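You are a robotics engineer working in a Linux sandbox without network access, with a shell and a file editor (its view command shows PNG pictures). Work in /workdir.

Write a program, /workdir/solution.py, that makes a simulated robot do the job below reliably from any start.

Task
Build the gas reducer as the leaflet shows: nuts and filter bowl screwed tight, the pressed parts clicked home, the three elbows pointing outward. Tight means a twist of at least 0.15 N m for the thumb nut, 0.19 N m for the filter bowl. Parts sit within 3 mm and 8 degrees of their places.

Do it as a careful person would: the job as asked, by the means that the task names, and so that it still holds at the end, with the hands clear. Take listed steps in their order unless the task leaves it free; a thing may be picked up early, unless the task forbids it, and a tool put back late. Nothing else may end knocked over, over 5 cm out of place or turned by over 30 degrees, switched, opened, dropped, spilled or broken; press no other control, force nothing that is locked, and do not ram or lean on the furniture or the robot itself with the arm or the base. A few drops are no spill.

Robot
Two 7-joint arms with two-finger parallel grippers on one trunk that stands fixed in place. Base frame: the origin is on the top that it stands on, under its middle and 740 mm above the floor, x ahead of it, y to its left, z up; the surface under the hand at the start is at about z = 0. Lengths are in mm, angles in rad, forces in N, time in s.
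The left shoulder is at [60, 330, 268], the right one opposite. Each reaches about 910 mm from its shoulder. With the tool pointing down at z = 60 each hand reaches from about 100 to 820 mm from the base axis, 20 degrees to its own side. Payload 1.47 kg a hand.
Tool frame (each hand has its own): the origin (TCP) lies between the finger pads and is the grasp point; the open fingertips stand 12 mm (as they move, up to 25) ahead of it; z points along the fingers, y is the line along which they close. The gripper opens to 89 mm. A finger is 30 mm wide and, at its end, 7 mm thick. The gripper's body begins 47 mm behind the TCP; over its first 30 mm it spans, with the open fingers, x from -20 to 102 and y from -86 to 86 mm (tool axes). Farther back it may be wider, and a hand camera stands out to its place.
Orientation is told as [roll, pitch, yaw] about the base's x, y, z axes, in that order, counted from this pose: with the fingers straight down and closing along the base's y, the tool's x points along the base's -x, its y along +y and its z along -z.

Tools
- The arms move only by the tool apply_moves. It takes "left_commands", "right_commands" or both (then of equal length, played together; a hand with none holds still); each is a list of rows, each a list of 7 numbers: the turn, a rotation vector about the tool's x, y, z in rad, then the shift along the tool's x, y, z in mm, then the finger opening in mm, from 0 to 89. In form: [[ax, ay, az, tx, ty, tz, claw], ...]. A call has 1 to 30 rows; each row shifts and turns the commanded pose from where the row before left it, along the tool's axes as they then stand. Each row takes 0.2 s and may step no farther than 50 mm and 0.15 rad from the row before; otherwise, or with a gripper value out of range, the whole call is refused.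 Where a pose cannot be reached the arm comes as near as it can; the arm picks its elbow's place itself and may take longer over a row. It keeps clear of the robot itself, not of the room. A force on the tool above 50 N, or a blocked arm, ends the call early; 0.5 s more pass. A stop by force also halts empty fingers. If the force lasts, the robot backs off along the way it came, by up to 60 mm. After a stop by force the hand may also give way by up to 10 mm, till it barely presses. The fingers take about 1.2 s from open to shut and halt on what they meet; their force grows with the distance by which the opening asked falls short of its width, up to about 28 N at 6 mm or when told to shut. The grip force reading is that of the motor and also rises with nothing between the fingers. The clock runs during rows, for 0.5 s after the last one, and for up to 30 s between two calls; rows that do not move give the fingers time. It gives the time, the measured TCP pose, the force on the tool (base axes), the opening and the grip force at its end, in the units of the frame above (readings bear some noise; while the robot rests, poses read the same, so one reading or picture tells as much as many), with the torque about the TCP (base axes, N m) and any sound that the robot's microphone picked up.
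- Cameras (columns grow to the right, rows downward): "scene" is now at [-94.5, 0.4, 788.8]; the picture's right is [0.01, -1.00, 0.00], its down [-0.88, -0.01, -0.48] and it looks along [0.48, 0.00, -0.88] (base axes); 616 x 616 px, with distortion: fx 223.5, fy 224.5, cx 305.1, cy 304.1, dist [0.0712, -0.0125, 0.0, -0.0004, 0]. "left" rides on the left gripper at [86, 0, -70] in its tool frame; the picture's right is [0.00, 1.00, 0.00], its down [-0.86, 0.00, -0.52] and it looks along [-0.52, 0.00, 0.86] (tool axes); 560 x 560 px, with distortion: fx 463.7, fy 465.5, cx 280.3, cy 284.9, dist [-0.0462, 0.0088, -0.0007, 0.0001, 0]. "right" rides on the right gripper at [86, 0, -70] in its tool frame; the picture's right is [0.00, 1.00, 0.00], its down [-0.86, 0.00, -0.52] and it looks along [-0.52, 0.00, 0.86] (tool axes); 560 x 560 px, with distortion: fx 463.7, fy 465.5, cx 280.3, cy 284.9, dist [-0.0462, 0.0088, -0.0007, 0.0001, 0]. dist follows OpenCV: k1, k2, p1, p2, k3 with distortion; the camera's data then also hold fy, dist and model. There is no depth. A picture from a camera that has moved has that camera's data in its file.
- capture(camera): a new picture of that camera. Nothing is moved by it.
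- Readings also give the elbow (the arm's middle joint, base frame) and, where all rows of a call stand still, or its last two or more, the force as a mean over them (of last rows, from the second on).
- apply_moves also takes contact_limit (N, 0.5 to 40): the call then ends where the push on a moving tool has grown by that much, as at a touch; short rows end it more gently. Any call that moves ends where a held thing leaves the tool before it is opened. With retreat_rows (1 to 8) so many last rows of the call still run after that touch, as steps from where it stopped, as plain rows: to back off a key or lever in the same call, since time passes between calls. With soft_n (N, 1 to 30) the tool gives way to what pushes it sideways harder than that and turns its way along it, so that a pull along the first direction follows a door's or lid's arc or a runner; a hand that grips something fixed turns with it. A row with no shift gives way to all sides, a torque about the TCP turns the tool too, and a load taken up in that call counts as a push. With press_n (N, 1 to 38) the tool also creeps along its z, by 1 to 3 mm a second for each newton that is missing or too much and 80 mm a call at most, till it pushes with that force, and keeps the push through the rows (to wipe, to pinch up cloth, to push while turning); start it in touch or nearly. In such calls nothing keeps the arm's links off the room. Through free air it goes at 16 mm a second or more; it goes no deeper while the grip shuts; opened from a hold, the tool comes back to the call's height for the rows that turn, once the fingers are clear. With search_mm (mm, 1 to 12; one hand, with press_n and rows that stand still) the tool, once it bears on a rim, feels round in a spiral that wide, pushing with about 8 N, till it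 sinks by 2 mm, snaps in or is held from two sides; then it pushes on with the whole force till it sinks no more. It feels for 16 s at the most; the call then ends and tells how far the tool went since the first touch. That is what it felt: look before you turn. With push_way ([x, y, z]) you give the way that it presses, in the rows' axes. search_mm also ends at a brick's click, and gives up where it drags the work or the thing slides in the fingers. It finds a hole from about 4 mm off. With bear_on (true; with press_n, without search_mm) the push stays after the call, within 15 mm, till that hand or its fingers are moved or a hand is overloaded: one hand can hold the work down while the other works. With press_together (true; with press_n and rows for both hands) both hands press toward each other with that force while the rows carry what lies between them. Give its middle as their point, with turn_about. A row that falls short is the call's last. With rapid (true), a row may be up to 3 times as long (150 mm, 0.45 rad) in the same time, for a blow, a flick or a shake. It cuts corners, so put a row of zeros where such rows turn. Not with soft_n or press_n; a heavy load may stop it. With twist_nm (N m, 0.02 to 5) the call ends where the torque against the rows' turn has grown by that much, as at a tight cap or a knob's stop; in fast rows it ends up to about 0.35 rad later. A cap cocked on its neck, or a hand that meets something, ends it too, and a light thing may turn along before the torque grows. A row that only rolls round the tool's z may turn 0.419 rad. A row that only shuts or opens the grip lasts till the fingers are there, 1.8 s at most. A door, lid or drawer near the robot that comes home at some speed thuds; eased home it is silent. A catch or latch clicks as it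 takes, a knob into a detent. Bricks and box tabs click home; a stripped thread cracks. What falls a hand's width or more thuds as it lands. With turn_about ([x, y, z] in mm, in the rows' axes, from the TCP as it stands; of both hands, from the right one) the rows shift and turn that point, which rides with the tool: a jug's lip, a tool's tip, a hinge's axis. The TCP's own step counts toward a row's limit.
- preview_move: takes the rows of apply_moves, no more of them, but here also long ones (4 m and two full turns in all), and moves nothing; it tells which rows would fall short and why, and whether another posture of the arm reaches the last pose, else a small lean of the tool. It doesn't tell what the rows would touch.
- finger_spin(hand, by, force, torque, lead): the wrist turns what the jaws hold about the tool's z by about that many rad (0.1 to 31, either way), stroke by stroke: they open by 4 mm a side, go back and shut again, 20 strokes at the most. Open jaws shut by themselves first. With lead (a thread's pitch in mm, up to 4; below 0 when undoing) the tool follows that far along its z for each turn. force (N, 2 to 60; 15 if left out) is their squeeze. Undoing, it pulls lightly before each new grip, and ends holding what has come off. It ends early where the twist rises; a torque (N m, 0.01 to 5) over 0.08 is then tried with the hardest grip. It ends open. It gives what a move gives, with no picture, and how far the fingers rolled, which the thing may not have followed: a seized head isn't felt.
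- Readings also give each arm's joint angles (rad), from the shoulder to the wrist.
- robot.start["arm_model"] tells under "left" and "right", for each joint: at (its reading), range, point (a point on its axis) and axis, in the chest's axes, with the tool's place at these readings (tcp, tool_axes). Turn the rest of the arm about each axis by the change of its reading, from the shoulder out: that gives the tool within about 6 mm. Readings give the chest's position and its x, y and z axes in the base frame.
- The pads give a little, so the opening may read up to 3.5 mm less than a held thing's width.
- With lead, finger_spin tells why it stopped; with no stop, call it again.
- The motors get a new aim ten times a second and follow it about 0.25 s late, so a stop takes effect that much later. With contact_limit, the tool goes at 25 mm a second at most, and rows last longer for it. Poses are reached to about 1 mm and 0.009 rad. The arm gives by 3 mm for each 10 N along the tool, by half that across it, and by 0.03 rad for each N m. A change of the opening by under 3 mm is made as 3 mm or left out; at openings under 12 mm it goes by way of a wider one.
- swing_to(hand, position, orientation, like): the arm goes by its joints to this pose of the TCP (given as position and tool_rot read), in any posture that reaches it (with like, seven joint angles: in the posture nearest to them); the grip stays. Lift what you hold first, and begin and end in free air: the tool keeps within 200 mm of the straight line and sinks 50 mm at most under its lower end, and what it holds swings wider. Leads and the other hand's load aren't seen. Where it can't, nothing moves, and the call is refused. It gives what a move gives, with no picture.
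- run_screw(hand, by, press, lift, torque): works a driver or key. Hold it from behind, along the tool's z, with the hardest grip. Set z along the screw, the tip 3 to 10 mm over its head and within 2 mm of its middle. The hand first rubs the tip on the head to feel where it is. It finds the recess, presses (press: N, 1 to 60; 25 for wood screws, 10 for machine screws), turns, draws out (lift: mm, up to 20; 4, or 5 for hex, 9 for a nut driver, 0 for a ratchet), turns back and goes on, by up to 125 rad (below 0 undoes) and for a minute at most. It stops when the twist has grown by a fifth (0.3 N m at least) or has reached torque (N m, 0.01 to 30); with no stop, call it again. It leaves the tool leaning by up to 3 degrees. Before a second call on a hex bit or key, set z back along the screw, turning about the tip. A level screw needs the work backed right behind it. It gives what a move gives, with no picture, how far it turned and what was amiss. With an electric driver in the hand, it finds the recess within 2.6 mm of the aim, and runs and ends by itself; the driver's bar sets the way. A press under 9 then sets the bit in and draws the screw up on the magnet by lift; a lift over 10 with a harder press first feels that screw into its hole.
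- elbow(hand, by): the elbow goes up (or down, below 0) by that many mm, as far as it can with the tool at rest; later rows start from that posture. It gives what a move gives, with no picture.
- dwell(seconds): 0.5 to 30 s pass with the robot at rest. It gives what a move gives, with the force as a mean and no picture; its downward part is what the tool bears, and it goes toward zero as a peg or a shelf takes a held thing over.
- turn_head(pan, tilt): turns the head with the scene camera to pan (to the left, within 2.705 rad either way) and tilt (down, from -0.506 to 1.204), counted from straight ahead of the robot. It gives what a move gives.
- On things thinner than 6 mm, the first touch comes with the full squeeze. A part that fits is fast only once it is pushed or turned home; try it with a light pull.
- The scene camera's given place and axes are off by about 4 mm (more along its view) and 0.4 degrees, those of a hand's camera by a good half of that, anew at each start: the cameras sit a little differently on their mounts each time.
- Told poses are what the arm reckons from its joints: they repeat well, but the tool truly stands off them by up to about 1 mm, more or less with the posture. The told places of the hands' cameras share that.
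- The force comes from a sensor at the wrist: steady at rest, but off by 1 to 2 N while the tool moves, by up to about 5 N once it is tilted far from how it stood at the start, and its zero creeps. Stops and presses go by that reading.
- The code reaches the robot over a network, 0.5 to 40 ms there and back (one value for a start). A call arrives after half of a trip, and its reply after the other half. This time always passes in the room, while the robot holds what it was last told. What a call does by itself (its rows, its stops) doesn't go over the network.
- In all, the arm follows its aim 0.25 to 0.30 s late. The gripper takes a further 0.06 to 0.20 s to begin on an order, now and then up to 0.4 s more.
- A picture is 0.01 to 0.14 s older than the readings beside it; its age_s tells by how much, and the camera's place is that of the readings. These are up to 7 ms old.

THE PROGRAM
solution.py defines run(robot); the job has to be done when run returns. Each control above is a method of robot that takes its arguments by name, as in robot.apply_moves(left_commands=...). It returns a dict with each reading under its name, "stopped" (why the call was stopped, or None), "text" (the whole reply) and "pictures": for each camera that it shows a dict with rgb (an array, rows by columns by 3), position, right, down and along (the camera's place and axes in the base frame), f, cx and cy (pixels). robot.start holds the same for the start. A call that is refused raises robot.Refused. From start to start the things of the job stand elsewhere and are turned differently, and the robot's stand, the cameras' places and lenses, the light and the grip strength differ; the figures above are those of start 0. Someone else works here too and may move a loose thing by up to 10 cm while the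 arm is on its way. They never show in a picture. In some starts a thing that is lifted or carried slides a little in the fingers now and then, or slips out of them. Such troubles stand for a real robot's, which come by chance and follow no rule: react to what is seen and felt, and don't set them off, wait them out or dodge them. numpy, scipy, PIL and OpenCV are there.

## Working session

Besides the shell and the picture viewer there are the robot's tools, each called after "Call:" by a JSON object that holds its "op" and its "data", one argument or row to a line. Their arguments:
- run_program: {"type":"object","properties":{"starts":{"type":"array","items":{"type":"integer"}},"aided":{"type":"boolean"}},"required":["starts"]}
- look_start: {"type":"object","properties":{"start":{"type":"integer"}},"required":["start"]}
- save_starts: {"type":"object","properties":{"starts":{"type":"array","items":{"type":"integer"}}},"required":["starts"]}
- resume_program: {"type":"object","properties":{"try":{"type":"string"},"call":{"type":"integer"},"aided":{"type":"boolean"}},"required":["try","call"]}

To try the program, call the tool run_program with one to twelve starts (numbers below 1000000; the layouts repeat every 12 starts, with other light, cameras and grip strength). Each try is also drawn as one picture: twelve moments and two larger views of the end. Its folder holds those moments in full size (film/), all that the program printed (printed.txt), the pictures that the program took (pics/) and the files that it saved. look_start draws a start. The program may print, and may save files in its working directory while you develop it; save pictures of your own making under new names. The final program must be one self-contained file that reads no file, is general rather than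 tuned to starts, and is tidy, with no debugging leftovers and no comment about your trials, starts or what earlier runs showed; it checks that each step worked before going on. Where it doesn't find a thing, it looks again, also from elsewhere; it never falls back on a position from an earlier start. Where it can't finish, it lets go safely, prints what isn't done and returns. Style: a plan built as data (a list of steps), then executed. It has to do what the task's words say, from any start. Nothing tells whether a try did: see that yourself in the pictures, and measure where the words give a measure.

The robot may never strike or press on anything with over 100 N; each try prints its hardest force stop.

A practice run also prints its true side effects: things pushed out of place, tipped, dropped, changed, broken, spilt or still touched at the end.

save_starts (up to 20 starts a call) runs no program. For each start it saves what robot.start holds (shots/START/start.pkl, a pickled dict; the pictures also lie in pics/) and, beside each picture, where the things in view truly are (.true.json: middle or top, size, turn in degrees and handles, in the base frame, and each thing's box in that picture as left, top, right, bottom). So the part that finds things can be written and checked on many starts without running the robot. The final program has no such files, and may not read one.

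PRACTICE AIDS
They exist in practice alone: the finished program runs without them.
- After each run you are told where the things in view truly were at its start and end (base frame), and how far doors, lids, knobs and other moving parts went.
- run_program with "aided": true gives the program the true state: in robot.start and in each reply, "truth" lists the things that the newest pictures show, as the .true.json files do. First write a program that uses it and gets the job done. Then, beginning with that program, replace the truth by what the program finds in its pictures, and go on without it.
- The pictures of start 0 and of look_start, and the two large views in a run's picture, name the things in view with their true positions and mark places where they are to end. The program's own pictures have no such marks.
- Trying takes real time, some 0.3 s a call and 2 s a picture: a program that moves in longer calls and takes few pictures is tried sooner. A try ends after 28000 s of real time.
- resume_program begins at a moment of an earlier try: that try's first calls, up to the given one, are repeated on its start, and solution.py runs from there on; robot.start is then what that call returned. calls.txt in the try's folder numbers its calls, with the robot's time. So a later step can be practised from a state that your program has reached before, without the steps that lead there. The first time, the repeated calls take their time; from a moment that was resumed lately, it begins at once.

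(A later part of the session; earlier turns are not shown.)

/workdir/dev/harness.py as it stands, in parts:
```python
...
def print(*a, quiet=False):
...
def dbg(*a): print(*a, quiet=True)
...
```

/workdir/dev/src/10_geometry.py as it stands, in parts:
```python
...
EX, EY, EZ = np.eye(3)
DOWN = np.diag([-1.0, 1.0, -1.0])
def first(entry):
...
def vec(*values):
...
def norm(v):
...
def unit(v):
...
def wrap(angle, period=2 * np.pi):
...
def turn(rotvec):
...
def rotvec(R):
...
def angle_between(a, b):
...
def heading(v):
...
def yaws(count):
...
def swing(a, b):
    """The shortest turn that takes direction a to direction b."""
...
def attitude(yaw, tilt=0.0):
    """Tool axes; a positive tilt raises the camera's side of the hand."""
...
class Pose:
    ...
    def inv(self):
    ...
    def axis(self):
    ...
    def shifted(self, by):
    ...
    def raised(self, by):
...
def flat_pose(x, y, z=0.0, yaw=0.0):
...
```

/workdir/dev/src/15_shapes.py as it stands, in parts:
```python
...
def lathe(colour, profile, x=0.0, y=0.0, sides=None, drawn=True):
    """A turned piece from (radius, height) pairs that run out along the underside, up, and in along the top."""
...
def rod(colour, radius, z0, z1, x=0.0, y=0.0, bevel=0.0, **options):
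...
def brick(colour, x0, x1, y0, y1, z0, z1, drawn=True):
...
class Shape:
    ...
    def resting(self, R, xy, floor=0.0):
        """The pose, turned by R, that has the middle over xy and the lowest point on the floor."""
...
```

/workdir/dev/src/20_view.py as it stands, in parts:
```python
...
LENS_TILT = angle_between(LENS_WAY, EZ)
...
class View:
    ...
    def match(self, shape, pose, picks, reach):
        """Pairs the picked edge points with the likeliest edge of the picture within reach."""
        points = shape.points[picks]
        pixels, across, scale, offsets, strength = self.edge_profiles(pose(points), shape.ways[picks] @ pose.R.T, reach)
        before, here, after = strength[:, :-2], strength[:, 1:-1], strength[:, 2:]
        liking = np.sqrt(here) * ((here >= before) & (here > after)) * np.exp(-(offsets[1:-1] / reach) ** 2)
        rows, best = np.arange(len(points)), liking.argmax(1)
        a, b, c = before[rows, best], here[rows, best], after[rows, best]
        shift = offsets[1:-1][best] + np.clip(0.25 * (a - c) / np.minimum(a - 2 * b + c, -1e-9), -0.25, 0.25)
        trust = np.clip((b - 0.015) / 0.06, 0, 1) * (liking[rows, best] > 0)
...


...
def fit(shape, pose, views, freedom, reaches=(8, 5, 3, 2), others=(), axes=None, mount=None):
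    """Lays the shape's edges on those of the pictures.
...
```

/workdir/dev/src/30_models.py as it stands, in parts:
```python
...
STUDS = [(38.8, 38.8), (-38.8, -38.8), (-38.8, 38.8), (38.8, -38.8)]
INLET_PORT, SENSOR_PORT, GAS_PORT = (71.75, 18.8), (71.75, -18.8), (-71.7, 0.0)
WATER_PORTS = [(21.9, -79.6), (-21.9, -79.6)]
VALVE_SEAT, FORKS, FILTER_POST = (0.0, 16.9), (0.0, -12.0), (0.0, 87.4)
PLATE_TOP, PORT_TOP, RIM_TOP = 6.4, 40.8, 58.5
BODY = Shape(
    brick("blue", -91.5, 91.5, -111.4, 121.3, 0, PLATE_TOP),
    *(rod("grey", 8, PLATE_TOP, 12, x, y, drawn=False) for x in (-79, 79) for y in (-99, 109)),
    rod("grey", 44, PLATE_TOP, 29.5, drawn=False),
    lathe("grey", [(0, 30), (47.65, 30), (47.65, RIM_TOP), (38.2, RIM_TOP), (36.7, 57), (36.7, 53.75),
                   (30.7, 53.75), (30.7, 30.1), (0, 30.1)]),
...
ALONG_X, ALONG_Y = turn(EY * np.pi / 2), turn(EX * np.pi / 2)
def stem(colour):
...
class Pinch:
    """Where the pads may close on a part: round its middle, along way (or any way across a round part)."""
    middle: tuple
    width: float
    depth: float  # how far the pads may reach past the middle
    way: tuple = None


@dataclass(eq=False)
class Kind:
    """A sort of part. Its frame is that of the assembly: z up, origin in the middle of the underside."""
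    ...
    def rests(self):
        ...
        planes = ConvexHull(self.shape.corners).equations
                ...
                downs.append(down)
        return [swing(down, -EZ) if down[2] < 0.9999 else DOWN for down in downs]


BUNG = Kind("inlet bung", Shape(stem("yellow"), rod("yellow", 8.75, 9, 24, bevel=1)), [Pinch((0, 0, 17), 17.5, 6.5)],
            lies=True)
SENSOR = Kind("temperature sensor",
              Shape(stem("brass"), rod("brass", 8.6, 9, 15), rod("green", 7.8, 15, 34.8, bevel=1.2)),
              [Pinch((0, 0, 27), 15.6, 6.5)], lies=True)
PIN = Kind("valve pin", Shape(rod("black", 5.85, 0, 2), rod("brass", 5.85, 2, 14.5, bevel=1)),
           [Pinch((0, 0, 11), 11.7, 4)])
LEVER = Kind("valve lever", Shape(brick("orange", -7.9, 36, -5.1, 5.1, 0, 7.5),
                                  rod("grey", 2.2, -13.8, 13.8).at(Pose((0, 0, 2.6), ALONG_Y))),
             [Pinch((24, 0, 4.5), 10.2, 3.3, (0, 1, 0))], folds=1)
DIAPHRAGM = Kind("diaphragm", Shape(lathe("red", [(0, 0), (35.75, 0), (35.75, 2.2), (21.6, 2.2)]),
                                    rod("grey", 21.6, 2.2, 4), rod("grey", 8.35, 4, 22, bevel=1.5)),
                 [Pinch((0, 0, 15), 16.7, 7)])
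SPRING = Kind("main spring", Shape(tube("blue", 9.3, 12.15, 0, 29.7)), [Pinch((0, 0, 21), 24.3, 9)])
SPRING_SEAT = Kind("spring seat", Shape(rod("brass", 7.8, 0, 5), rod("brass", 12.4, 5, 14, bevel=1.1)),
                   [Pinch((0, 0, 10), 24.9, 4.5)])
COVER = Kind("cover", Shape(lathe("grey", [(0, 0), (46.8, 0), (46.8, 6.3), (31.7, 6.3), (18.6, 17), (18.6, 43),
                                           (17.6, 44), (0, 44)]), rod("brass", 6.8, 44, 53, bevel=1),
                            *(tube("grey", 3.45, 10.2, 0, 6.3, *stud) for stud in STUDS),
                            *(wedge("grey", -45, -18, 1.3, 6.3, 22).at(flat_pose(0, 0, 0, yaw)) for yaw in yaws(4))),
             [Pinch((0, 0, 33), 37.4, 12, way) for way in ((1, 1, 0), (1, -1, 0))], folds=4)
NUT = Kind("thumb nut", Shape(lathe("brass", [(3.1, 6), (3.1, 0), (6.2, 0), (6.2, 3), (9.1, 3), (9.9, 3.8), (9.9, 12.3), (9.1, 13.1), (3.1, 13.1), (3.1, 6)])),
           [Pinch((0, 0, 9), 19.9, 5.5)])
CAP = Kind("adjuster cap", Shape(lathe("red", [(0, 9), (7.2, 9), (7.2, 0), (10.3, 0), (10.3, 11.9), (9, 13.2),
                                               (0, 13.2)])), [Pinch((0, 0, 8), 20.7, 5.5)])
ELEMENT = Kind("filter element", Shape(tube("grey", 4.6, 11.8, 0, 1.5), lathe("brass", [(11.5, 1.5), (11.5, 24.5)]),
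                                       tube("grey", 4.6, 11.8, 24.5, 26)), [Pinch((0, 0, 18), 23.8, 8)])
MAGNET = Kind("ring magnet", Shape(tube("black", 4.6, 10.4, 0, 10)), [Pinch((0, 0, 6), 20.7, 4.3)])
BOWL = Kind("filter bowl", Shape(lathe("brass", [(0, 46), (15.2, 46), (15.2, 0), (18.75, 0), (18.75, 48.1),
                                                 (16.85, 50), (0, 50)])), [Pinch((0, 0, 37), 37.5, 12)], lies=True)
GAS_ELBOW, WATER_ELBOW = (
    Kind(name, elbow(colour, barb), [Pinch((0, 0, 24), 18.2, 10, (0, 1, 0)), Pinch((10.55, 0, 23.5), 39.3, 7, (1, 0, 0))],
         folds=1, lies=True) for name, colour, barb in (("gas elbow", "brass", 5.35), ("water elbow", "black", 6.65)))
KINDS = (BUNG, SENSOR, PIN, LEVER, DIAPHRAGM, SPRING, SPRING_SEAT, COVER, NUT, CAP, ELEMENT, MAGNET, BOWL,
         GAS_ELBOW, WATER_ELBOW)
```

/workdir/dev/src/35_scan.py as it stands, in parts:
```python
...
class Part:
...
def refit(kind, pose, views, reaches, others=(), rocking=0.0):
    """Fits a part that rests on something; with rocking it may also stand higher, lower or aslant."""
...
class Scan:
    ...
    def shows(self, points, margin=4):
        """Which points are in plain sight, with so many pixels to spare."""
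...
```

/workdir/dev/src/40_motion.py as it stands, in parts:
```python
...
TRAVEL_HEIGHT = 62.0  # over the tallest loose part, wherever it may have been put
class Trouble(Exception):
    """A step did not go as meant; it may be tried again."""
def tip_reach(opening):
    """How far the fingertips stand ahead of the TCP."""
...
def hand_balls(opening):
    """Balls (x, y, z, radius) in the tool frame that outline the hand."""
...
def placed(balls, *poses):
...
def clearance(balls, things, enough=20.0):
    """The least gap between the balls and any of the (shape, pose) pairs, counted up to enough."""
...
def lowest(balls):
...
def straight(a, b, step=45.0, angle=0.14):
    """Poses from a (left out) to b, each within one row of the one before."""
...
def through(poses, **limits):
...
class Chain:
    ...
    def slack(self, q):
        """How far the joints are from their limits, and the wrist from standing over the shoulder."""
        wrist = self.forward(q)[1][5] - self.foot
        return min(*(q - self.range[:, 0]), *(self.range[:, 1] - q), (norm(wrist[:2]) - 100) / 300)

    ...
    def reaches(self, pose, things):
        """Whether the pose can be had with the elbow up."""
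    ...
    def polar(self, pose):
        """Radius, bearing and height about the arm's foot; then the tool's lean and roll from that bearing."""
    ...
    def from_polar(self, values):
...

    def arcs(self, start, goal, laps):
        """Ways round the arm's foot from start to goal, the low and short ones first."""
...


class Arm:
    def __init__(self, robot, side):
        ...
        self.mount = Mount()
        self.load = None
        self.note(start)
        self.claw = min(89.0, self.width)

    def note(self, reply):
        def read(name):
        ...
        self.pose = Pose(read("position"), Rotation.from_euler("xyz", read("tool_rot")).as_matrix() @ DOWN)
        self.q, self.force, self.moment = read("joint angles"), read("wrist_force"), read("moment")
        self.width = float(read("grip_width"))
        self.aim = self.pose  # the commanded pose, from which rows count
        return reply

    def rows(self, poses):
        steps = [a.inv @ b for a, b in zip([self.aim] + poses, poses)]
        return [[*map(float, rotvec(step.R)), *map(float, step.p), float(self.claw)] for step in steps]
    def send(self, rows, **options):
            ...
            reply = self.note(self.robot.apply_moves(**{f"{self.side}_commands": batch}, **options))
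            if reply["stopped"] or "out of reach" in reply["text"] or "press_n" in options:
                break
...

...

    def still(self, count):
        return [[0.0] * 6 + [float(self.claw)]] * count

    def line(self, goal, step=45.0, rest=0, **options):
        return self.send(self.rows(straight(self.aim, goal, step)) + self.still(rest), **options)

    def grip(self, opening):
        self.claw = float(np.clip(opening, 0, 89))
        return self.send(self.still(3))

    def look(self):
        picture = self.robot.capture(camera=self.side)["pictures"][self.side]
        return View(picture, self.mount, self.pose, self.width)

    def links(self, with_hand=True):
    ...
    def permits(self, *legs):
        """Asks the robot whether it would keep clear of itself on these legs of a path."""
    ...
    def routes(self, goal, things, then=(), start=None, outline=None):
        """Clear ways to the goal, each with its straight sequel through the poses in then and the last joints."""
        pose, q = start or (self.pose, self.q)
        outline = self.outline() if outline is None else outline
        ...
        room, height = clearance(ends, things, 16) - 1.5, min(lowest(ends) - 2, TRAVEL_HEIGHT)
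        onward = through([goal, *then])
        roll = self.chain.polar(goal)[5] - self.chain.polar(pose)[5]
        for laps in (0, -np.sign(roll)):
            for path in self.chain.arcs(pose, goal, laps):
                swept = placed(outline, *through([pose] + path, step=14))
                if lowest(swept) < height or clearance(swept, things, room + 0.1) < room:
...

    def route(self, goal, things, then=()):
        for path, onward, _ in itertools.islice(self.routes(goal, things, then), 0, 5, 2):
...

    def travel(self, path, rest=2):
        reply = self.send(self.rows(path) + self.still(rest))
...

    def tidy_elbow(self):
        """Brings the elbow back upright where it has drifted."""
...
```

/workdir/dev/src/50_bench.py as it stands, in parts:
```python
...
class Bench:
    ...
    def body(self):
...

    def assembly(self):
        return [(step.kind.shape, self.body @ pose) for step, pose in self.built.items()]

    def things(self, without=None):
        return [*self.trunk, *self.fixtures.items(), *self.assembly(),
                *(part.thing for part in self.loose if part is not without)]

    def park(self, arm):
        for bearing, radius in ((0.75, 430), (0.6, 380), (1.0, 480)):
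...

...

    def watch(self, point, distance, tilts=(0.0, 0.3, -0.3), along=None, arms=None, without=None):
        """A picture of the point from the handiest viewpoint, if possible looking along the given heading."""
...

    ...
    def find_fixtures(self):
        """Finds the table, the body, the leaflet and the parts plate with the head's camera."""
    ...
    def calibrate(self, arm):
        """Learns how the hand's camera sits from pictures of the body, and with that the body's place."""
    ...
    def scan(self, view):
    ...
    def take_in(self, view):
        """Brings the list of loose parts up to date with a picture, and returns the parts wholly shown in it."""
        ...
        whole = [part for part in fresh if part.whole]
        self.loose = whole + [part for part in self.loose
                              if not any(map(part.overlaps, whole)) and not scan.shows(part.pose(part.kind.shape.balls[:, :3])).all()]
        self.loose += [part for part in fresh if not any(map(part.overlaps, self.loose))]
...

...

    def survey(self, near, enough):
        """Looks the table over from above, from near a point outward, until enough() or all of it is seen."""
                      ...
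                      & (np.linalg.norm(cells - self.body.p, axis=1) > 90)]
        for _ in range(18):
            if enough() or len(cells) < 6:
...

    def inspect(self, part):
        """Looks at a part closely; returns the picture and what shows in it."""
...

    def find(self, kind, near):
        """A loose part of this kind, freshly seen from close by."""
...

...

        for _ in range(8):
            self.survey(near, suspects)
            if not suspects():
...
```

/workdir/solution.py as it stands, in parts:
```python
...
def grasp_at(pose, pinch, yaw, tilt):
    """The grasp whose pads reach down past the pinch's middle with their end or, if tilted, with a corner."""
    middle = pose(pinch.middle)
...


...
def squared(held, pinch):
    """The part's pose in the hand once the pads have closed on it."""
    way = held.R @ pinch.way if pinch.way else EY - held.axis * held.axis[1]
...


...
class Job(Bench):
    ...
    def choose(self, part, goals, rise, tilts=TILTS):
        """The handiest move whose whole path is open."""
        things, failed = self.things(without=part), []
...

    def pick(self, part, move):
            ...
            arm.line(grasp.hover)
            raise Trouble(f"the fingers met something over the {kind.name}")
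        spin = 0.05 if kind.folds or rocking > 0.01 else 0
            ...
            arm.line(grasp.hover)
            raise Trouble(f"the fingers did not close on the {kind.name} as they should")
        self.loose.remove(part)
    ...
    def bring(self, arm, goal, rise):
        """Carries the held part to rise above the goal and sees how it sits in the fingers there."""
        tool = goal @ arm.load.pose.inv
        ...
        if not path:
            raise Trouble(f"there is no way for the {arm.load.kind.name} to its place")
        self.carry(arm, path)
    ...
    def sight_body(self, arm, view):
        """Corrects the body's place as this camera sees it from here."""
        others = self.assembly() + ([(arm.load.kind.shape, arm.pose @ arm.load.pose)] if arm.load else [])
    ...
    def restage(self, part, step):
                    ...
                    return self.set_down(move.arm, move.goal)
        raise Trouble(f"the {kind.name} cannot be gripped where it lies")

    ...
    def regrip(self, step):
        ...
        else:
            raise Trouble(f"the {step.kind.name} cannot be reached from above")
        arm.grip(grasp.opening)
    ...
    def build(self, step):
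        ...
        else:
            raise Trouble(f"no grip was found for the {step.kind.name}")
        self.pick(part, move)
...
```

```bash
cd /workdir && for s in 1 3 0; do grep '^##' runs/012_start$s/log.txt | grep -v -E 'fixture|seen|calib|## body' | awk '!/hold/ || (++n%2==0)' | sed -e "s/stopped in row/S/; s/  */ /g" | cut -c4-230; done
```

```text
move left yaw -2.1 tilt 0.95 open 29.6 to [416.99 181.72 39.33] yaw -2.75 tries 3
hover [0.06 0.1 0. ] 0.9 0.84
between [361.5 43.14 8.17] vs hover [ 0.1 0.08 -0.46] 0.87 up [-1. 0. -0.02] off [-1.31 0.38 -0.94]
hold [-0.58 0.16 0.19] [-0.05 -3.51 0.17] 0.82
temper push (0, 0) touch [-0.1 0. -0.5] [0. 0.1 0.4] [0.1 0. 0.2] S 6 (left hand): {'time': 99.0}
temper push (0, 0) push [-0.1 0. -0.5] [-0.6 0.5 3. ] [0.1 0.1 0.2] None {'time': 100.2}
temper push (0, 0) push [-0.1 -0. -0.5] [-1.2 1.2 5.8] [0.1 0.3 0.2] None {'time': 101.3}
temper push (0, 0) push [ 0. -0.1 -0.6] [-1.8 1.5 8.6] [-0. 0.4 0.2] None {'time': 102.5}
hold [-0.32 -0.16 0.21] [-0.04 -3.4 0.12] 0.83
temper push (1.5, 0) touch [ 1.9 0.4 -1.3] [0. 0.3 0.4] [-0.5 0.2 -0.2] S 7 (left hand): {'time': 108.8}
temper push (1.5, 0) push [ 1.9 0.4 -1.3] [1. 1.1 2.8] [-0.5 0.1 -0.2] None {'time': 110.0}
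temper push (1.5, 0) push [ 1.9 0.7 -1.6] [0.7 1.9 4.8] [-0.4 0.2 -0.3] None {'time': 111.2}
temper push (1.5, 0) push [ 2.3 0.8 -1.8] [-0.6 4. 8.2] [-0.3 0.1 -0.2] None {'time': 112.4}
hold [-0.01 -0.33 0.44] [-0. 0.98 0.02] 0.66
temper push (0, 1.5) touch [ 0.6 1.4 -1.2] [0.1 0.3 0.6] [ 0.2 -0.1 -0.3] S 7 (left hand): {'time': 118.7}
temper push (0, 1.5) push [ 0.4 1.4 -1. ] [0.8 1.3 3.2] [ 0.2 -0.1 -0.3] None {'time': 119.9}
temper push (0, 1.5) push [ 0.7 1.4 -1.3] [1.3 1.6 4.5] [ 0.2 -0.1 -0.3] None {'time': 121.0}
temper push (0, 1.5) push [ 1. 1.4 -2.4] [1.6 1.7 4.7] [ 0.2 -0.1 -0.3] None {'time': 122.2}
hold [-0.47 0.07 -0.11] [ 0.03 -1.81 -0.15] 0.8
temper push (-1.5, 0) touch [-1.8 -0.4 0.3] [ 0. -0.1 0.3] [-0. 0.2 0.2] S 5 (left hand): {'time': 128.2}
temper push (-1.5, 0) push [-1.9 -0.3 0.3] [-0.6 0.3 3. ] [0.1 0.3 0.1] None {'time': 129.4}
temper push (-1.5, 0) push [-1.8 -0.3 0.4] [-1.1 0.8 5.6] [0. 0.4 0.1] None {'time': 130.5}
temper push (-1.5, 0) push [-1.7 -0.4 0.4] [-1.7 1.2 8.5] [-0.1 0.6 0.1] None {'time': 131.7}
hold [-0.03 0.31 -0.19] [ 0.02 -1.31 -0.07] 0.82
temper push (0, -1.5) touch [ 0.3 -1.3 0.2] [0.1 0. 0.7] [ 0.1 -0.1 0.2] S 6 (left hand): {'time': 137.8}
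temper push (0, -1.5) push [ 0.2 -1.4 0.2] [-0.7 0.5 3.1] [0.1 0.1 0.1] None {'time': 139.0}
temper push (0, -1.5) push [ 0.2 -1.4 0.2] [0. 1.4 5.6] [0.1 0.1 0.1] None {'time': 140.1}
temper push (0, -1.5) push [ 0.3 -1.5 0.2] [-0.7 2. 8.4] [-0. 0.1 0.1] None {'time': 141.3}
hold [-0.21 -0.29 -0.17] [ 0.02 -0.89 -0.07] 0.77
temper push (3.5, 0) touch [ 3.1 0.2 -0.3] [-0.1 0.5 0.4] [ 0.1 0.1 -0. ] S 6 (left hand): {'time': 147.3}
temper push (3.5, 0) push [ 2.8 0.1 -0.6] [-1.1 1.1 2.8] [ 0.1 0.2 -0. ] None {'time': 148.5}
temper push (3.5, 0) push [ 2.5 0.4 -0.7] [-1.8 1.6 5.2] [ 0.1 0.4 -0. ] None {'time': 149.7}
temper push (3.5, 0) push [ 2.7 0.4 -0.7] [-4. 3.3 10. ] [ 0.1 0.7 -0.2] None {'time': 150.8}
hold [-0.13 0.06 -0.32] [ 0.04 -0.93 -0.17] 0.79
temper search (1.5, 0) touch [ 2.4 -0.4 -0.4] [-0.2 0.4 0.4] [-0.3 -0.2 -0. ] S 7 (left hand): {'time': 157.1}
temper search (1.5, 0) search [ 1.7 1.6 -7.3] [-0.4 0.4 0.9] [ 0.1 -0.1 -0.7] S 4 (left hand): {'time': 160.5, 'the left tool went since the first touch': [-0.8, 0.9, -6.4]}
hold [ 0.24 0.09 -0.39] [ 0.02 -0.66 -0.1 ] 0.78
temper search (0, -3) touch [-0.2 -2.8 0.3] [-0.1 0.3 0.7] [ 0.1 0. -0. ] S 6 (left hand): {'time': 166.5}
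temper search (0, -3) search [ 0.5 1.2 -7.7] [0. 0.5 1. ] [ 0.2 0.5 -0.6] S 4 (left hand): {'time': 171.9, 'the left tool went since the first touch': [1.1, 4.0, -7.8]}
hold [-0.25 -0.1 -0.31] [ 0.04 0.01 -0.19] 0.81
temper search (-3, 0) touch [-3. -0.1 0.3] [0.2 0.1 0.6] [-0.2 -0.1 -0.1] S 6 (left hand): {'time': 178.1}
temper search (-3, 0) search [ 0.9 1.4 -7.2] [0.3 0.2 1.2] [-0.4 0.3 0.3] S 4 (left hand): {'time': 183.3, 'the left tool went since the first touch': [3.5, 1.9, -7.8]}
hold [ 0.37 0.24 -0.05] [ 0.05 0. -0.22] 0.8
temper soft (0, 1.8) touch [ 0.5 1.7 -4.4] [ 0.8 0.2 -0.3] [ 0.1 0. -0.1] S 9 (left hand): {'time': 190.2}
temper soft (0, 1.8) soft [ 0.6 1.7 -7.6] [0.4 0.5 5.2] [ 0.1 0.2 -0.2] None {'time': 192.4}
hold [-0.38 -0.11 -0.9 ] [-0.05 0.59 0.23] 0.83
temper soft (1.8, 0) touch [ 1.4 -0.5 -0.7] [-0.3 0.2 0.4] [-0.2 -0.2 0.3] S 5 (left hand): {'time': 198.4}
temper soft (1.8, 0) soft [ 1. 0.7 -5.5] [ 0. 0.4 -0.1] [-0.2 0. 0.2] None {'time': 200.5}
hold [ 0.29 0.01 -0.65] [ 0.01 1.06 -0.05] 0.74
real 217s, in calls 203s, pictures 23
move right yaw -2.36 tilt 0.0 open 33.9 to [383.08 138.98 65.25] yaw -2.35 tries 1
hover [-0.55 0.19 0. ] 0.85 0.93
between [367.79 -79.17 6.36] vs hover [ 0.32 0.04 -0.18] 0.75 up [-0. -0. 1.] off [-0.57 -0.1 0.71]
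hold [ 0.08 -0.05 -2.15] [-0.26 0.43 0.24] 0.89
thumb push (0, 0) touch [ 0.3 0.3 -0.7] [-0.4 -0.5 0.6] [ 0.2 0.1 -0.1] S 7 (right hand): {'time': 85.0}
thumb push (0, 0) push [ 0.2 0.2 -0.8] [-0.8 2.2 2.3] [ 0.2 0. -0. ] None {'time': 86.2}
thumb push (0, 0) push [ 0.2 0.2 -0.8] [-1.4 1.5 4.1] [ 0.2 0. -0. ] None {'time': 87.3}
thumb push (0, 0) push [ 0.2 0.2 -0.8] [-2. 0.6 6. ] [ 0.1 -0.1 -0. ] None {'time': 88.5}
real 91s, in calls 81s, pictures 12
move right yaw -2.62 tilt 0.0 open 37.8 to [345.34 87.05 38.13] yaw -2.62 tries 1
hover [ 0.17 -0.26 0. ] 0.62 0.66
between [466.08 -63.56 12.82] vs hover [ 0.01 -0.17 -0.18] 0.62 up [-0. -0. 1.] off [-0.27 -0.91 -0.72]
hold [ 0.14 -0.26 2.48] [-0.06 -0.04 0.03] 0.72
filter push (0, 0) touch [ 0. -0.3 -6.7] [-0.6 0.1 0. ] [ 0. -0.2 0.2] None {'time': 96.1}
hold [0.27 0.19 2.72] [-0.1 -0.15 0.04] 0.73
filter push (1.5, 0) touch [ 1.5 0.4 -1.7] [ 0.1 -0.2 0.2] [0.1 0. 0.2] S 8 (right hand): {'time': 102.4}
filter push (1.5, 0) push [ 1.5 0.5 -1.8] [-0.5 -0.4 2.8] [0.1 0. 0.2] None {'time': 103.5}
filter push (1.5, 0) push [ 1.5 0.7 -2.1] [-0.7 -0.9 4.4] [0.1 0. 0.2] None {'time': 104.7}
filter push (1.5, 0) push [ 1.4 0.7 -2.4] [-1. -1.2 5.6] [0.1 0. 0.2] None {'time': 105.9}
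hold [0.18 0.05 0.84] [-0.28 -0.85 0.31] 0.63
filter push (0, 1.5) touch [ 0.7 1.7 -2.8] [0.1 0.1 0.3] [ 0. -0.1 0.2] S 9 (right hand): {'time': 112.4}
filter push (0, 1.5) push [ 0.9 1.5 -3. ] [ 0. -0.8 3. ] [-0.1 -0.1 0.2] None {'time': 113.6}
filter push (0, 1.5) push [ 0.1 1.3 -5.3] [0. 0. 0.] [-0. 0. 0.2] None {'time': 114.9}
filter push (0, 1.5) push [ 0.7 1.4 -6.3] [ 0.1 0.1 -0.1] [ 0. -0.1 0.2] None {'time': 116.0}
hold [-0.08 0.16 1. ] [-0.5 -1.28 0.43] 0.69
filter push (-1.5, 0) touch [-1.1 0.4 -2.3] [1.1 0.3 0.7] [-0.1 0.1 0.2] S 9 (right hand): {'time': 122.7}
filter push (-1.5, 0) push [-1. 0.5 -2.5] [ 0.9 -0.1 2.2] [-0.1 0.1 0.2] None {'time': 123.8}
filter push (-1.5, 0) push [-0.7 0.4 -4.7] [ 1.4 0.7 -0.4] [-0.1 0.1 0.2] None {'time': 125.0}
filter push (-1.5, 0) push [-0.7 0.4 -5.5] [2.7 0.1 0.3] [-0. -0.2 0.2] None {'time': 126.2}
hold [0.13 0.14 0.11] [-0.37 2.12 0.33] 0.68
filter push (0, -1.5) touch [-0.2 -0.4 -4.7] [ 0.3 1.4 -0.3] [ 0.3 -0.2 0. ] S 9 (right hand): {'time': 132.9}
filter push (0, -1.5) push [-0.1 -0.5 -4.5] [0.2 2.6 0.7] [ 0.1 -0.4 -0. ] None {'time': 134.1}
filter push (0, -1.5) push [-0. -0.6 -6.1] [0.1 2.6 0.7] [ 0.1 -0.4 -0. ] None {'time': 135.3}
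filter push (0, -1.5) push [-0. -0.6 -7.2] [0.4 3.2 0.1] [ 0.1 -0.4 0.1] None {'time': 136.4}
hold [ 0.07 -0.05 2.66] [-0.22 1.69 0.23] 0.69
filter push (3.5, 0) touch [ 4. -0.3 -0.1] [0.1 0.5 0.3] [-0.2 0. -0.2] S 7 (right hand): {'time': 142.7}
filter push (3.5, 0) push [ 4. -0.3 -0.1] [-0.2 -0.2 2.6] [-0.2 0. -0.2] None {'time': 143.8}
filter push (3.5, 0) push [ 4.1 -0.2 -0.1] [-0.4 0.6 3.9] [-0.1 -0. -0.2] None {'time': 145.0}
filter push (3.5, 0) push [ 4.2 -0.2 -0.1] [-1. -0.2 5.8] [-0.1 -0. -0.2] None {'time': 146.2}
hold [0.19 0.01 2.67] [-0.06 1.15 0.09] 0.71
filter search (1.5, 0) touch [ 1.3 0.3 -1.2] [-0.5 -0.2 0.1] [-0.1 -0.1 -0.2] S 6 (right hand): {'time': 152.2}
filter search (1.5, 0) search [ 0. -0. -38.] [ 0. -0.3 0.4] [ 0.2 -0.1 -0.1] S 4 (right hand): {'time': 157.5, 'the right tool went since the first touch': [-1.0, -0.8, -36.3]}
hold [-0.01 -0.24 2.83] [-0.08 -0.4 0.1 ] 0.71
filter search (0, -3) touch [-0.6 -1.7 -1.8] [0. 1. 0.] [-0.1 0.2 -0.1] S 8 (right hand): {'time': 164.0}
filter search (0, -3) search [ -0. 0. -38.1] [-0.4 -0.5 0.6] [-0.2 -0.1 -0. ] S 4 (right hand): {'time': 169.5, 'the right tool went since the first touch': [0.4, 1.8, -35.9]}
hold [ 0.66 -0.17 2.67] [-0.03 0.19 0.05] 0.71
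filter search (-3, 0) touch [-1.9 -0.4 -2.4] [0.8 0.4 0.5] [ 0. -0. -0.1] S 9 (right hand): {'time': 176.0}
filter search (-3, 0) search [ -0.5 0.9 -38.3] [-0.2 0. 1.1] [-0. 0. -0.] S 4 (right hand): {'time': 180.9, 'the right tool went since the first touch': [1.0, 0.8, -35.7]}
hold [0.24 0.06 0.25] [-0.17 1.66 0.21] 0.7
filter soft (0, 1.8) touch [ 0.6 1.4 -2.6] [-0.3 -0.2 0.4] [-0. -0.2 0. ] S 8 (right hand): {'time': 187.2}
filter soft (0, 1.8) soft [-0.1 1.1 -9.1] [0. 0.2 0.3] [ 0.1 -0.1 0. ] None {'time': 189.4}
hold [-0.05 0.38 0.21] [-0.36 -0.76 0.33] 0.68
filter soft (1.8, 0) touch [ 1.5 -0. -2.4] [-0.5 0.1 0.1] [-0.1 -0.1 0.1] S 9 (right hand): {'time': 196.0}
filter soft (1.8, 0) soft [ 1.8 0.6 -2.8] [-1.7 -1.3 6.9] [ 0. -0.1 0.1] None {'time': 198.2}
hold [-0.18 -0.01 0.31] [-0.3 -1.6 0.25] 0.69
real 230s, in calls 209s, pictures 25
```

```bash
cd /workdir && python3 - <<'E'
p='dev/src/40_motion.py';s=open(p).read()
def rep(a,b,n=1):
    global s
    assert s.count(a)>=1,a
    s=s.replace(a,b)
def between(a,b,new):
    global s
    i=s.index(a);j=s.index(b,i) if b else len(s);s=s[:i]+new+s[j:]
rep('''        """How far the joints are from their limits, and the wrist from standing over the shoulder."""''','''        """How far the joints are from their limits, the arm from stretched, and the wrist from over the shoulder."""''')
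rep("(norm(wrist[:2]) - 100) / 300)","q[3] - 0.45, (norm(wrist[:2]) - 100) / 300)")
between("    def arcs(self","class Arm:",'''    def crowding(self, poses):
        """By how much the hand comes nearer to the other arm or to the head's pole than the robot likes."""
        palms = np.array([pose((15, 0, -90))[:2] for pose in poses])
        posts = ((self.foot[:2] * (1, -1), 215), (np.zeros(2), 150))
        return np.array([max(0.0, room - np.linalg.norm(palms - post, axis=1).min()) for post, room in posts])

    def arcs(self, start, goal, laps):
        """Ways round the arm's foot from start to goal, the low and short ones first."""
        a, b = self.polar(start), self.polar(goal)
        b[5] += 2 * np.pi * laps
        courses = [[a, b]]
        for rise in (0, 50, 110, 200):
            over_a, over_b = a.copy(), b.copy()
            over_a[2] = over_b[2] = max(a[2], b[2]) + rise
            ring = [np.r_[340, over_a[1:]], np.r_[340, over_b[1:]]]
            courses += [[a, over_a, over_b, b], [a, *ring, b], [a, over_a, *ring, over_b, b]]
        for stations in courses:
            poses = [start]
            for u, v in zip(stations, stations[1:]):
                d = v - u
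                length = norm((d[0], d[1] * max(u[0], v[0]), d[2]))
                count = int(np.ceil(max(length / 44, norm((d[3], d[4], d[5] + d[1])) / 0.125) - 0.01))
                poses += [self.from_polar(u + d * (i + 1) / count) for i in range(count)]
            yield through(poses) or [goal]


''')
rep('''        self.load = None
        self.note(start)''','''        self.load = None  # the part in the fingers, with its pose in the tool frame
        self.clicks = 0
        self.note(start)''')
rep('''        self.aim = self.pose  # the commanded pose, from which rows count
''','''        self.aim = self.pose  # the commanded pose, from which rows count
        self.clicks += "click" in reply.get("text", "").lower()
        if "left the tool" in (reply.get("stopped") or ""):
            self.load = None
''')
rep('''self.q, self.force, self.moment = read("joint angles"), read("wrist_force"), read("moment")
        self.width = float(read("grip_width"))''','''self.q, self.force, self.width = read("joint angles"), read("wrist_force"), float(read("grip_width"))''')
between("            if reply[\"stopped\"] or \"out of reach\"","    def still(",'''            if reply["stopped"] or "out of reach" in reply["text"]:
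                break
            if np.any([row[:6] for row in batch[-2:]]):
                self.aim = aim
        return reply

''')
between("    def line(self","    def grip(",'''    def line(self, goal, step=45.0, rest=0, **options):
        return self.send(self.rows(straight(self.aim, goal, step)) + self.still(rest), **options)

    def rise(self, by, rest=0):
        return self.line(self.aim.raised(by), step=15, rest=rest)

    def feel(self, goal):
        """Creeps toward the goal and tells whether a touch stopped it."""
        return bool(self.line(goal, step=1.2, contact_limit=3)["stopped"])

''')
rep("pose, q = start or (self.pose, self.q)","pose, q = start or (self.aim, self.q)")
rep('''        onward = through([goal, *then])
''','''        onward, crowding = through([goal, *then]), self.chain.crowding([pose, goal]) + 4
''')
rep('''                swept = placed(''','''                if (self.chain.crowding(path) > crowding).any():
                    continue
                swept = placed(''')
between("    def route(self","    def travel(",'''    def route(self, goal, things, then=(), tries=12):
        ways = itertools.islice(self.routes(goal, things, then), tries)
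        return next((path for path, onward, _ in ways if self.permits(path, onward)), None)

''')
open(p,'w').write(s)

p='dev/src/30_models.py';s=open(p).read()
rep('''    way: tuple = None
''','''    way: tuple = None
    aside: float = 0.0  # how far from the pads' centre line the part is to sit
''')
between('BUNG = Kind(','DIAPHRAGM =','''BUNG = Kind("inlet bung", Shape(stem("yellow"), rod("yellow", 8.75, 9, 24, bevel=1)),
            [Pinch((0, 0, 17), 17.5, 6.5), Pinch((0, 0, 12), 24, 6, (0, 0, 1))], lies=True)
SENSOR = Kind("temperature sensor",
              Shape(stem("brass"), rod("brass", 8.6, 9, 15), rod("green", 7.8, 15, 34.8, bevel=1.2)),
              [Pinch((0, 0, 27), 15.6, 6.5), Pinch((0, 0, 17.4), 34.8, 6, (0, 0, 1))], lies=True)
PIN = Kind("valve pin", Shape(rod("black", 5.85, 0, 2), rod("brass", 5.85, 2, 14.5, bevel=1)),
           [Pinch((0, 0, 11), 11.7, 3.8), Pinch((0, 0, 11), 11.7, 3.8, aside=4.6)])
LEVER = Kind("valve lever", Shape(brick("orange", -7.9, 36, -5.1, 5.1, 0, 7.5),
                                  rod("grey", 2.2, -13.8, 13.8).at(Pose((0, 0, 2.6), ALONG_Y))),
             [Pinch((24, 0, 4.5), 10.2, 3.3, (0, 1, 0)), Pinch((14.05, 0, 4.5), 43.9, 3.3, (1, 0, 0))], folds=1)
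''')
between('NUT = Kind(','CAP =','''NUT = Kind("thumb nut", Shape(lathe("brass", [(3.1, 6), (3.1, 0), (6.2, 0), (6.2, 2.9), (9.3, 2.9), (10.05, 3.7),
                                              (10.05, 12.4), (9.3, 13.2), (3.1, 13.2), (3.1, 6)])),
           [Pinch((0, 0, 9), 20.1, 4.8)])
''')
open(p,'w').write(s)

p='dev/src/50_bench.py';s=open(p).read()
between("    def park(self","    def watch(",'''    def withdraw(self, arm):
        """Lifts the hand, and what it holds, till there is room round it."""
        outline, things = arm.outline(), self.things()
        for rise in range(0, 121, 10):
            balls = placed(outline, arm.aim.raised(rise))
            if lowest(balls) > TRAVEL_HEIGHT - 3 and clearance(balls, things) > 8:
                break
        if rise:
            arm.rise(rise, rest=2)

    def park(self, arm):
        self.withdraw(arm)
        for radius, bearing, height in ((430, 0.75, 330), (380, 0.6, 300), (480, 1.0, 280)):
            path = arm.route(arm.chain.from_polar((radius, bearing * arm.sign, height, 0, 0, np.pi)), self.things())
            if path:
                arm.travel(path, rest=0)
                if abs(arm.q[2]) > 0.8:
                    arm.tidy_elbow()
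                self.busy = [other for other in self.busy if other is not arm]
                return
            outward = unit((arm.aim.p - arm.chain.foot) * (1, 1, 0))
            arm.line(arm.aim.raised(60).shifted(outward * np.clip(450 - arm.chain.polar(arm.aim)[0], -40, 40)),
                     contact_limit=8)
            if arm.pose.p[2] > 200:
                arm.tidy_elbow()
        raise Trouble(f"the {arm.side} arm finds no way to its side")

    def use(self, arm):
        for other in self.busy:
            if other is not arm:
                self.park(other)
        self.busy = [arm]

    def go(self, arm, goal, then=()):
        self.use(arm)
        path = arm.route(goal, self.things(), then, tries=2)
        if path:
            arm.travel(path)
        return bool(path)

    def effort(self, arm, pose):
        """A rough price for bringing this arm to the pose."""
        radius = norm((pose((0, 0, -190)) - arm.chain.foot)[:2])
        roll = arm.chain.polar(pose)[5] - np.pi
        return (max(0, 290 - radius, radius - 540) / 100) ** 2 + (roll / 2.4) ** 4 + sum(arm.chain.crowding([pose])) / 15

''')
between("        for _ in range(18):","    def inspect(",'''        nearness, unseen = 1 / (1 + (np.linalg.norm(cells - near, axis=1) / spread) ** 4), np.ones(len(cells))
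        close = np.linalg.norm(cells[::3, None, :2] - cells[:, :2], axis=2) < 190
        for _ in range(18):
            if enough() or (close @ unseen).max() < 8:
                return
            weights = nearness * unseen ** 2
            handy = 1 + 2.0 * (cells[::3, 1] * self.busy[0].sign > -60 if self.busy else 0)
            around = close[np.argmax(close @ weights * handy)]
            target = cells[np.linalg.norm(cells - np.average(cells[around], 0, weights[around]), axis=1).argmin()]
            view = self.watch(target, 400, (LENS_TILT, 0.3, 0.0))
            unseen[around] *= 0.4
            if view:
                self.take_in(view)
                unseen[self.scan(view).shows(cells, margin=22)] = 0

''')
rep("def survey(self, near, enough):","def survey(self, near, spread, enough):")
s=s.replace("/ spread)","/ reach)").replace("near, spread, enough","near, reach, enough")
rep("self.survey(near, suspects)","self.survey(near, 130, suspects)")
rep('''        self.loose = whole + [part for part in self.loose
                              if not any(map(part.overlaps, whole)) and not scan.shows(part.pose(part.kind.shape.balls[:, :3])).all()]''','''        self.loose = whole + [part for part in self.loose if not any(map(part.overlaps, whole))
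                              and not scan.shows(part.pose(part.kind.shape.balls[:, :3])).all()]''')
open(p,'w').write(s)
E
cat > dev/src/45_plan.py <<'E'
# ---------------------------------------------------------------- the plan

@dataclass(eq=False)
class Step:
    """A part, its place on the body and what is done to it once it is set in. Heights are those of its underside."""
    kind: Kind
    place: tuple
    mouth: float  # where it first meets its guide on the way down
    seat: float  # where it is home
    proud: float = 0.0  # how far above its seat it stands when it is only set in
    then: tuple = ()
    yaw: float = 0.0
    pitch: float = 0.0
    torque: float = 0.0

    def at(self, height, yaw=0.0):
        return flat_pose(*self.place, height, self.yaw + yaw)


IN_PORT = dict(mouth=PORT_TOP, seat=PORT_TOP - 9, proud=1.5)

PLAN = [
    Step(BUNG, INLET_PORT, **IN_PORT, then=("press",)),
    Step(SENSOR, SENSOR_PORT, **IN_PORT, then=("press",)),
    Step(PIN, VALVE_SEAT, mouth=35.7, seat=30.1),
    Step(LEVER, FORKS, mouth=52.2, seat=45.4, yaw=np.pi / 2),
    Step(DIAPHRAGM, (0, 0), mouth=RIM_TOP, seat=53.75),
    Step(SPRING, (0, 0), mouth=75.75, seat=57.75),
    Step(SPRING_SEAT, (0, 0), mouth=87.45, seat=82.45),
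    Step(COVER, (0, 0), mouth=72.0, seat=RIM_TOP),
    *(Step(NUT, stud, mouth=72.0, seat=66.0, proud=5.3, then=("screw",), pitch=1.0, torque=0.15) for stud in STUDS),
    Step(CAP, (0, 0), mouth=111.5, seat=102.5, proud=1.5, then=("press",)),
    Step(ELEMENT, FILTER_POST, mouth=75.5, seat=37.8),
    Step(MAGNET, FILTER_POST, mouth=75.5, seat=63.8),
    Step(BOWL, FILTER_POST, mouth=37.8, seat=32.0, proud=3.7, then=("screw",), pitch=1.5, torque=0.19),
    Step(GAS_ELBOW, GAS_PORT, **IN_PORT, then=("point", "press"), yaw=np.pi),
    *(Step(WATER_ELBOW, port, **IN_PORT, then=("point", "press"), yaw=-np.pi / 2) for port in WATER_PORTS),
]


E
cat > dev/src/60_job.py <<'E'
# ---------------------------------------------------------------- handling parts

TILTS = (0.0, 0.3, -0.3, 0.45, -0.45, 0.6, -0.6, 0.8, 0.95, 1.08)
SLACKS = (9.0, 5.5, 3.2)  # by how much the fingers open to let go, as the room allows


@dataclass
class Grasp:
    tool: Pose
    pinch: Pinch
    tilt: float
    aside: float
    opening: float = 0.0

    @property
    def hover(self):
        tips = lowest(placed(hand_balls(round(self.opening)), self.tool))
        return self.tool.raised(max(45.0, TRAVEL_HEIGHT + 3 - tips))

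    @property
    def lifted(self):
        return self.tool.raised(TRAVEL_HEIGHT + 3)


def grasp_at(pose, pinch, yaw, tilt, aside):
    """The grasp whose pads reach down past the pinch's middle with their end or, if tilted, with a corner."""
    middle = pose(pinch.middle)
    depth = min(pinch.depth * (1 if abs(pose.axis[2]) > 0.9 else 1.2), middle[2] - 1.6)
    from_side = min(15.0, depth / 2 / max(abs(np.sin(tilt)), 1e-6))
    from_end = (depth - from_side * abs(np.sin(tilt))) / np.cos(tilt)
    R = attitude(yaw, tilt)
    on_pad = vec((from_side - 15) * np.sign(tilt) + aside, 0, tip_reach(pinch.width) - from_end)
    return Grasp(Pose(middle - R @ on_pad, R), pinch, tilt, aside)


def grasps(pinches, pose, tilts):
    for pinch in pinches:
        if pinch.way is None and abs(pose.axis[2]) > 0.95:
            ways = yaws(24)
        else:
            way = unit(pose.R @ pinch.way if pinch.way else np.cross(pose.axis, EZ))
            ways = yaws(2) + heading(way) - np.pi / 2 if abs(way[2]) < 0.45 else ()
        for yaw, tilt, aside in itertools.product(ways, tilts, {pinch.aside, -pinch.aside}):
            if not (tilt and aside):
                yield grasp_at(pose, pinch, yaw, tilt, aside)


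def squared(held, pinch):
    """The part's pose in the hand once the pads have closed on it."""
    way = held.R @ pinch.way if pinch.way else EY - held.axis * held.axis[1]
    middle = held(pinch.middle)
    return held.turned(rotvec(swing(way, EY * np.sign(way[1]))), middle).shifted(-EY * middle[1])


def room_to_open(tool, width, slack, things):
    """The gap round a hand that lets go here; the palm is to keep farther off than the fingers."""
    balls = placed(np.r_[hand_balls(round(width)), hand_balls(round(width + slack))], tool)
    fingers, palm = balls[balls[:, 3] < 8], balls[balls[:, 3] > 8]
    return min(clearance(fingers, things, 5), lowest(fingers) + 1, clearance(palm, things, 10) - 5, lowest(palm) - 5)


@dataclass
class Move:
    arm: Arm
    grasp: Grasp
    goal: Pose  # of the part
    rise: float  # from how far above the goal it comes straight down
    path: list = None


class Hands(Bench):
    """Picking parts up, carrying them and putting them down."""

    def options(self, part, goals, rise, tilts, things):
        """Moves of the part to one of the (price, pose) goals with room and reach at both ends, the handiest first."""
        kind, ends, options = part.kind, {}, []
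        for grasp in grasps(kind.pinches, part.pose, tilts):
            width = grasp.pinch.width
            for grasp.opening in (width + 14, width + 8):
                balls = placed(hand_balls(round(grasp.opening)), *(grasp.tool.raised(up) for up in (0, 12, 30, 60)))
                room = clearance(balls, things, 7)
                if room > 4:
                    break
            if room < 1.5 or lowest(balls[balls[:, 3] > 8]) < 6 or clearance(balls, [part.thing], 1) < 0.5:
                continue
            in_part = squared(grasp.tool.inv @ part.pose, grasp.pinch).inv
            price = 4 / room + (grasp.opening < width + 10) * 0.5 + kind.pinches.index(grasp.pinch)
            prices = [price + self.effort(arm, grasp.tool) + (arm not in self.busy) * 0.6 for arm in self.arms]
            for price, goal in goals:
                tool = goal @ in_part
                lean = angle_between(tool.axis, -EZ)
                if lean > 1.0:
                    continue
                key = (*tool.p.round(), *tool.R[:, 1:].ravel().round(2), width)
                if key not in ends:
                    ends[key] = room_to_open(tool, width, SLACKS[-1], things), [self.effort(a, tool) for a in self.arms]
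                room, efforts = ends[key]
                if room > 0.3:
                    price += 8 / (room + 0.5) + 4 * (grasp.tilt ** 2 + 1.5 * lean ** 2) + 1.5 * (lean > 0.1)
                    price += norm(rotvec(tool.R @ grasp.tool.R.T)) / 5
                    options += [(price + a + b, Move(arm, grasp, goal, rise), tool, key)
                                for arm, a, b in zip(self.arms, prices, efforts)]
        known = {}
        for _, move, tool, key in sorted(options, key=first):
            grasp, chain = move.grasp, move.arm.chain
            for name, poses in ((id(grasp), (grasp.tool, grasp.lifted)), (key, (tool, tool.raised(rise)))):
                if (chain, name) not in known:
                    known[chain, name] = all(chain.reaches(pose, things) for pose in poses)
                if not known[chain, name]:
                    break
            else:
                yield move, tool

    def choose(self, part, goals, rise, tilts=TILTS):
        """The handiest move whose whole path is open."""
        things, failed = self.things(without=part), []
        for move, tool in self.options(part, goals, rise, tilts, things):
            arm, grasp = move.arm, move.grasp
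            if len(failed) > 30:
                break
            if sum(other is arm and norm(rotvec(R.T @ grasp.tool.R)) < 0.28 for other, R in failed) >= 3:
                continue
            failed.append((arm, grasp.tool.R))
            loaded = np.r_[hand_balls(round(grasp.pinch.width)), placed(part.kind.shape.balls, tool.inv @ move.goal)]
            there = next(arm.routes(grasp.hover, self.things(), (grasp.tool, grasp.lifted)), None)
            back = there and next(arm.routes(tool.raised(rise), things, [tool], (grasp.lifted, there[2]), loaded), None)
            if back:
                self.use(arm)
                if arm.permits(there[0], [grasp.tool]) and arm.permits(there[0], [grasp.lifted], *back[:2]):
                    move.path = there[0]
                    dbg('move', arm.side, 'yaw', round(grasp.tool.yaw, 2), 'tilt', grasp.tilt, 'open', grasp.opening, 'to', move.goal.p.round(), 'yaw', round(tool.yaw, 2), 'tries', len(failed))
                    return move
        dbg('no move', len(failed))
        return None

    def still_there(self, part, pose, view, reaches):
        """The part's pose as this picture has it, provided that nobody has moved it."""
        seen = refit(part.kind, pose, [view], reaches, self.things(without=part))
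        worth, shown = self.scan(view).worth(part.kind.shape, seen.pose)
        dbg('there', seen.pose.p - pose.p, round(seen.score, 2), round(worth / max(shown, 1), 2))
        if seen.score < 0.3 or worth < 0.25 * shown or norm(seen.pose.p - pose.p) > 5:
            raise Trouble(f"the {part.kind.name} is no longer where it was")
        return seen.pose

    def pick(self, part, move):
        arm, grasp, kind, others = move.arm, move.grasp, part.kind, self.things(without=part)
        arm.claw = grasp.opening
        arm.travel(move.path, rest=3)
        above = arm.look()
        rocking = 0.003 if abs(part.pose.axis[2]) > 0.999 else 0.08
        pose = self.still_there(part, part.pose, above, (12, 8, 5, 3, 2))
        pose = refit(kind, pose, [above, part.view], (5, 3, 2), others, rocking).pose
        pose = refit(kind, pose, [above], (3, 2), others).pose
        tool = min((other.tool for other in grasps([grasp.pinch], pose, [grasp.tilt]) if other.aside == grasp.aside),
                   key=lambda tool: norm(tool.R - grasp.tool.R), default=grasp.tool)
        arm.line(Pose((*tool.p[:2], arm.aim.p[2] - 10), tool.R))
        if arm.line(tool, rest=3, contact_limit=6)["stopped"] and arm.pose.p[2] > tool.p[2] + 1.5:
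            raise Trouble(f"the fingers met something over the {kind.name}")
        between = arm.look()
        self.still_there(part, pose, between, (8, 5, 3, 2))
        freedom = (3, 3, 0.5 + 10 * rocking, rocking, rocking, 0.05 if kind.folds or rocking > 0.01 else 0)
        pose = fit(kind.shape, pose, [above, between], freedom, (5, 3, 2, 2), others).pose
        dbg('between', pose(kind.shape.middle), 'up', pose.R[2], 'off', arm.pose.p - tool.p)
        held = squared(arm.pose.inv @ pose, grasp.pinch)
        arm.grip(grasp.pinch.width - 8)
        dbg('width', round(arm.width - grasp.pinch.width, 1))
        if abs(arm.width - grasp.pinch.width) > 3.2:
            arm.grip(grasp.opening)
            raise Trouble(f"the fingers did not close on the {kind.name} as they should")
        self.loose.remove(part)
        arm.load = Part(kind, held)
        self.carry(arm, straight(arm.aim, arm.aim.raised(TRAVEL_HEIGHT + 3), step=20), rest=0)

    def carry(self, arm, path, rest=3):
        name, width = arm.load.kind.name, arm.width
        try:
            arm.travel(path, rest)
        except Trouble:
            if arm.load:
                raise
        if not arm.load or arm.width < width - 4:
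            arm.load = None
            raise Trouble(f"the {name} slipped out of the fingers")

    def bring(self, arm, goal, rise):
        """Carries the held part to rise above the goal and sees how it sits in the fingers there."""
        tool = goal @ arm.load.pose.inv
        path = arm.route(tool.raised(rise), self.things(), [tool])
        if not path:
            raise Trouble(f"there is no way for the {arm.load.kind.name} to its place")
        self.carry(arm, path)
        return self.check_hold(arm)

    def check_hold(self, arm):
        """Corrects the held part's pose a little, or a lot where the picture shows that it has slid."""
        view, load = arm.look(), arm.load
        shape, pose = load.kind.shape, arm.pose @ load.pose
        middle, pivot = pose(shape.middle), arm.pose.R[:, 1]
        sight = unit(middle - view.pose.p)
        across = unit(np.cross(pivot, sight))
        axes = np.c_[across, np.cross(sight, across), sight]
        firm = fit(shape, pose, [view], (0.6, 1, 0.05, 0.004, 0.015, 0.004), (5, 3, 2), axes=axes)
        guesses = itertools.product((0, 4, 8), (0, -0.2, 0.2)) if firm.score < 0.6 else [(0, 0)]
        slid = max((fit(shape, pose.turned(pivot * angle, middle).raised(-drop), [view], (3, 1, 3, 0.02, 0.1, 0.02),
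                        (10, 6, 4, 3, 2), axes=axes) for drop, angle in guesses), key=lambda found: found.score)
        for f in firm, slid: dbg('hold', (f.pose(shape.middle) - pose(shape.middle)) @ axes, rotvec(f.pose.R @ pose.R.T) @ axes * 57.3, round(f.score, 2))
        moved = norm((slid.pose(shape.middle) - middle) @ axes[:, :2]) > 1.5 or angle_between(slid.pose.axis, pose.axis) > 0.08
        load.pose = arm.pose.inv @ (slid if moved and slid.score > firm.score else firm).pose
        return view

    def let_go(self, arm):
        """Opens the fingers and lifts them off; returns where the part was left."""
        part, things = Part(arm.load.kind, arm.pose @ arm.load.pose), self.things()
        slack = next((s for s in SLACKS if room_to_open(arm.pose, arm.width, s, things) > 2), SLACKS[-1])
        arm.grip(arm.width + slack)
        arm.load = None
        rows = arm.rows(through([arm.aim.raised(up) for up in (0, 5, 12, 24, 38, 52, 52, 52)]))
        arm.claw = min(89.0, arm.claw + 20)
        arm.send(rows[:6] + arm.still(3))
        return part

    def free_spots(self, part):
        """Places on the table with room round them, the roomiest in both arms' reach first."""
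        things, spots = self.things(without=part), []
        for x, y in itertools.product(range(165, 481, 35), range(-450, 451, 35)):
            spot = vec(x, y + self.body.p[1], 0)
            room = clearance(np.array([(*spot[:2], 8, 0)]), things, 130)
            reach = [norm(spot - arm.chain.foot) for arm in self.arms]
            if room > part.kind.shape.radius + 22 and cv2.pointPolygonTest(self.outline, tuple(spot[:2]), True) > 90:
                spots.append((min(abs(r - 450) for r in reach) / 3 + max(0, max(reach) - 680) / 3 - room, spot))
        chosen = []
        for _, spot in sorted(spots, key=first):
            if all(norm(spot - other) > 90 for other in chosen):
                chosen.append(spot)
        return chosen[:6]

    def set_down(self, arm, goal):
        self.bring(arm, goal, TRAVEL_HEIGHT + 3)
        tool = goal @ arm.load.pose.inv
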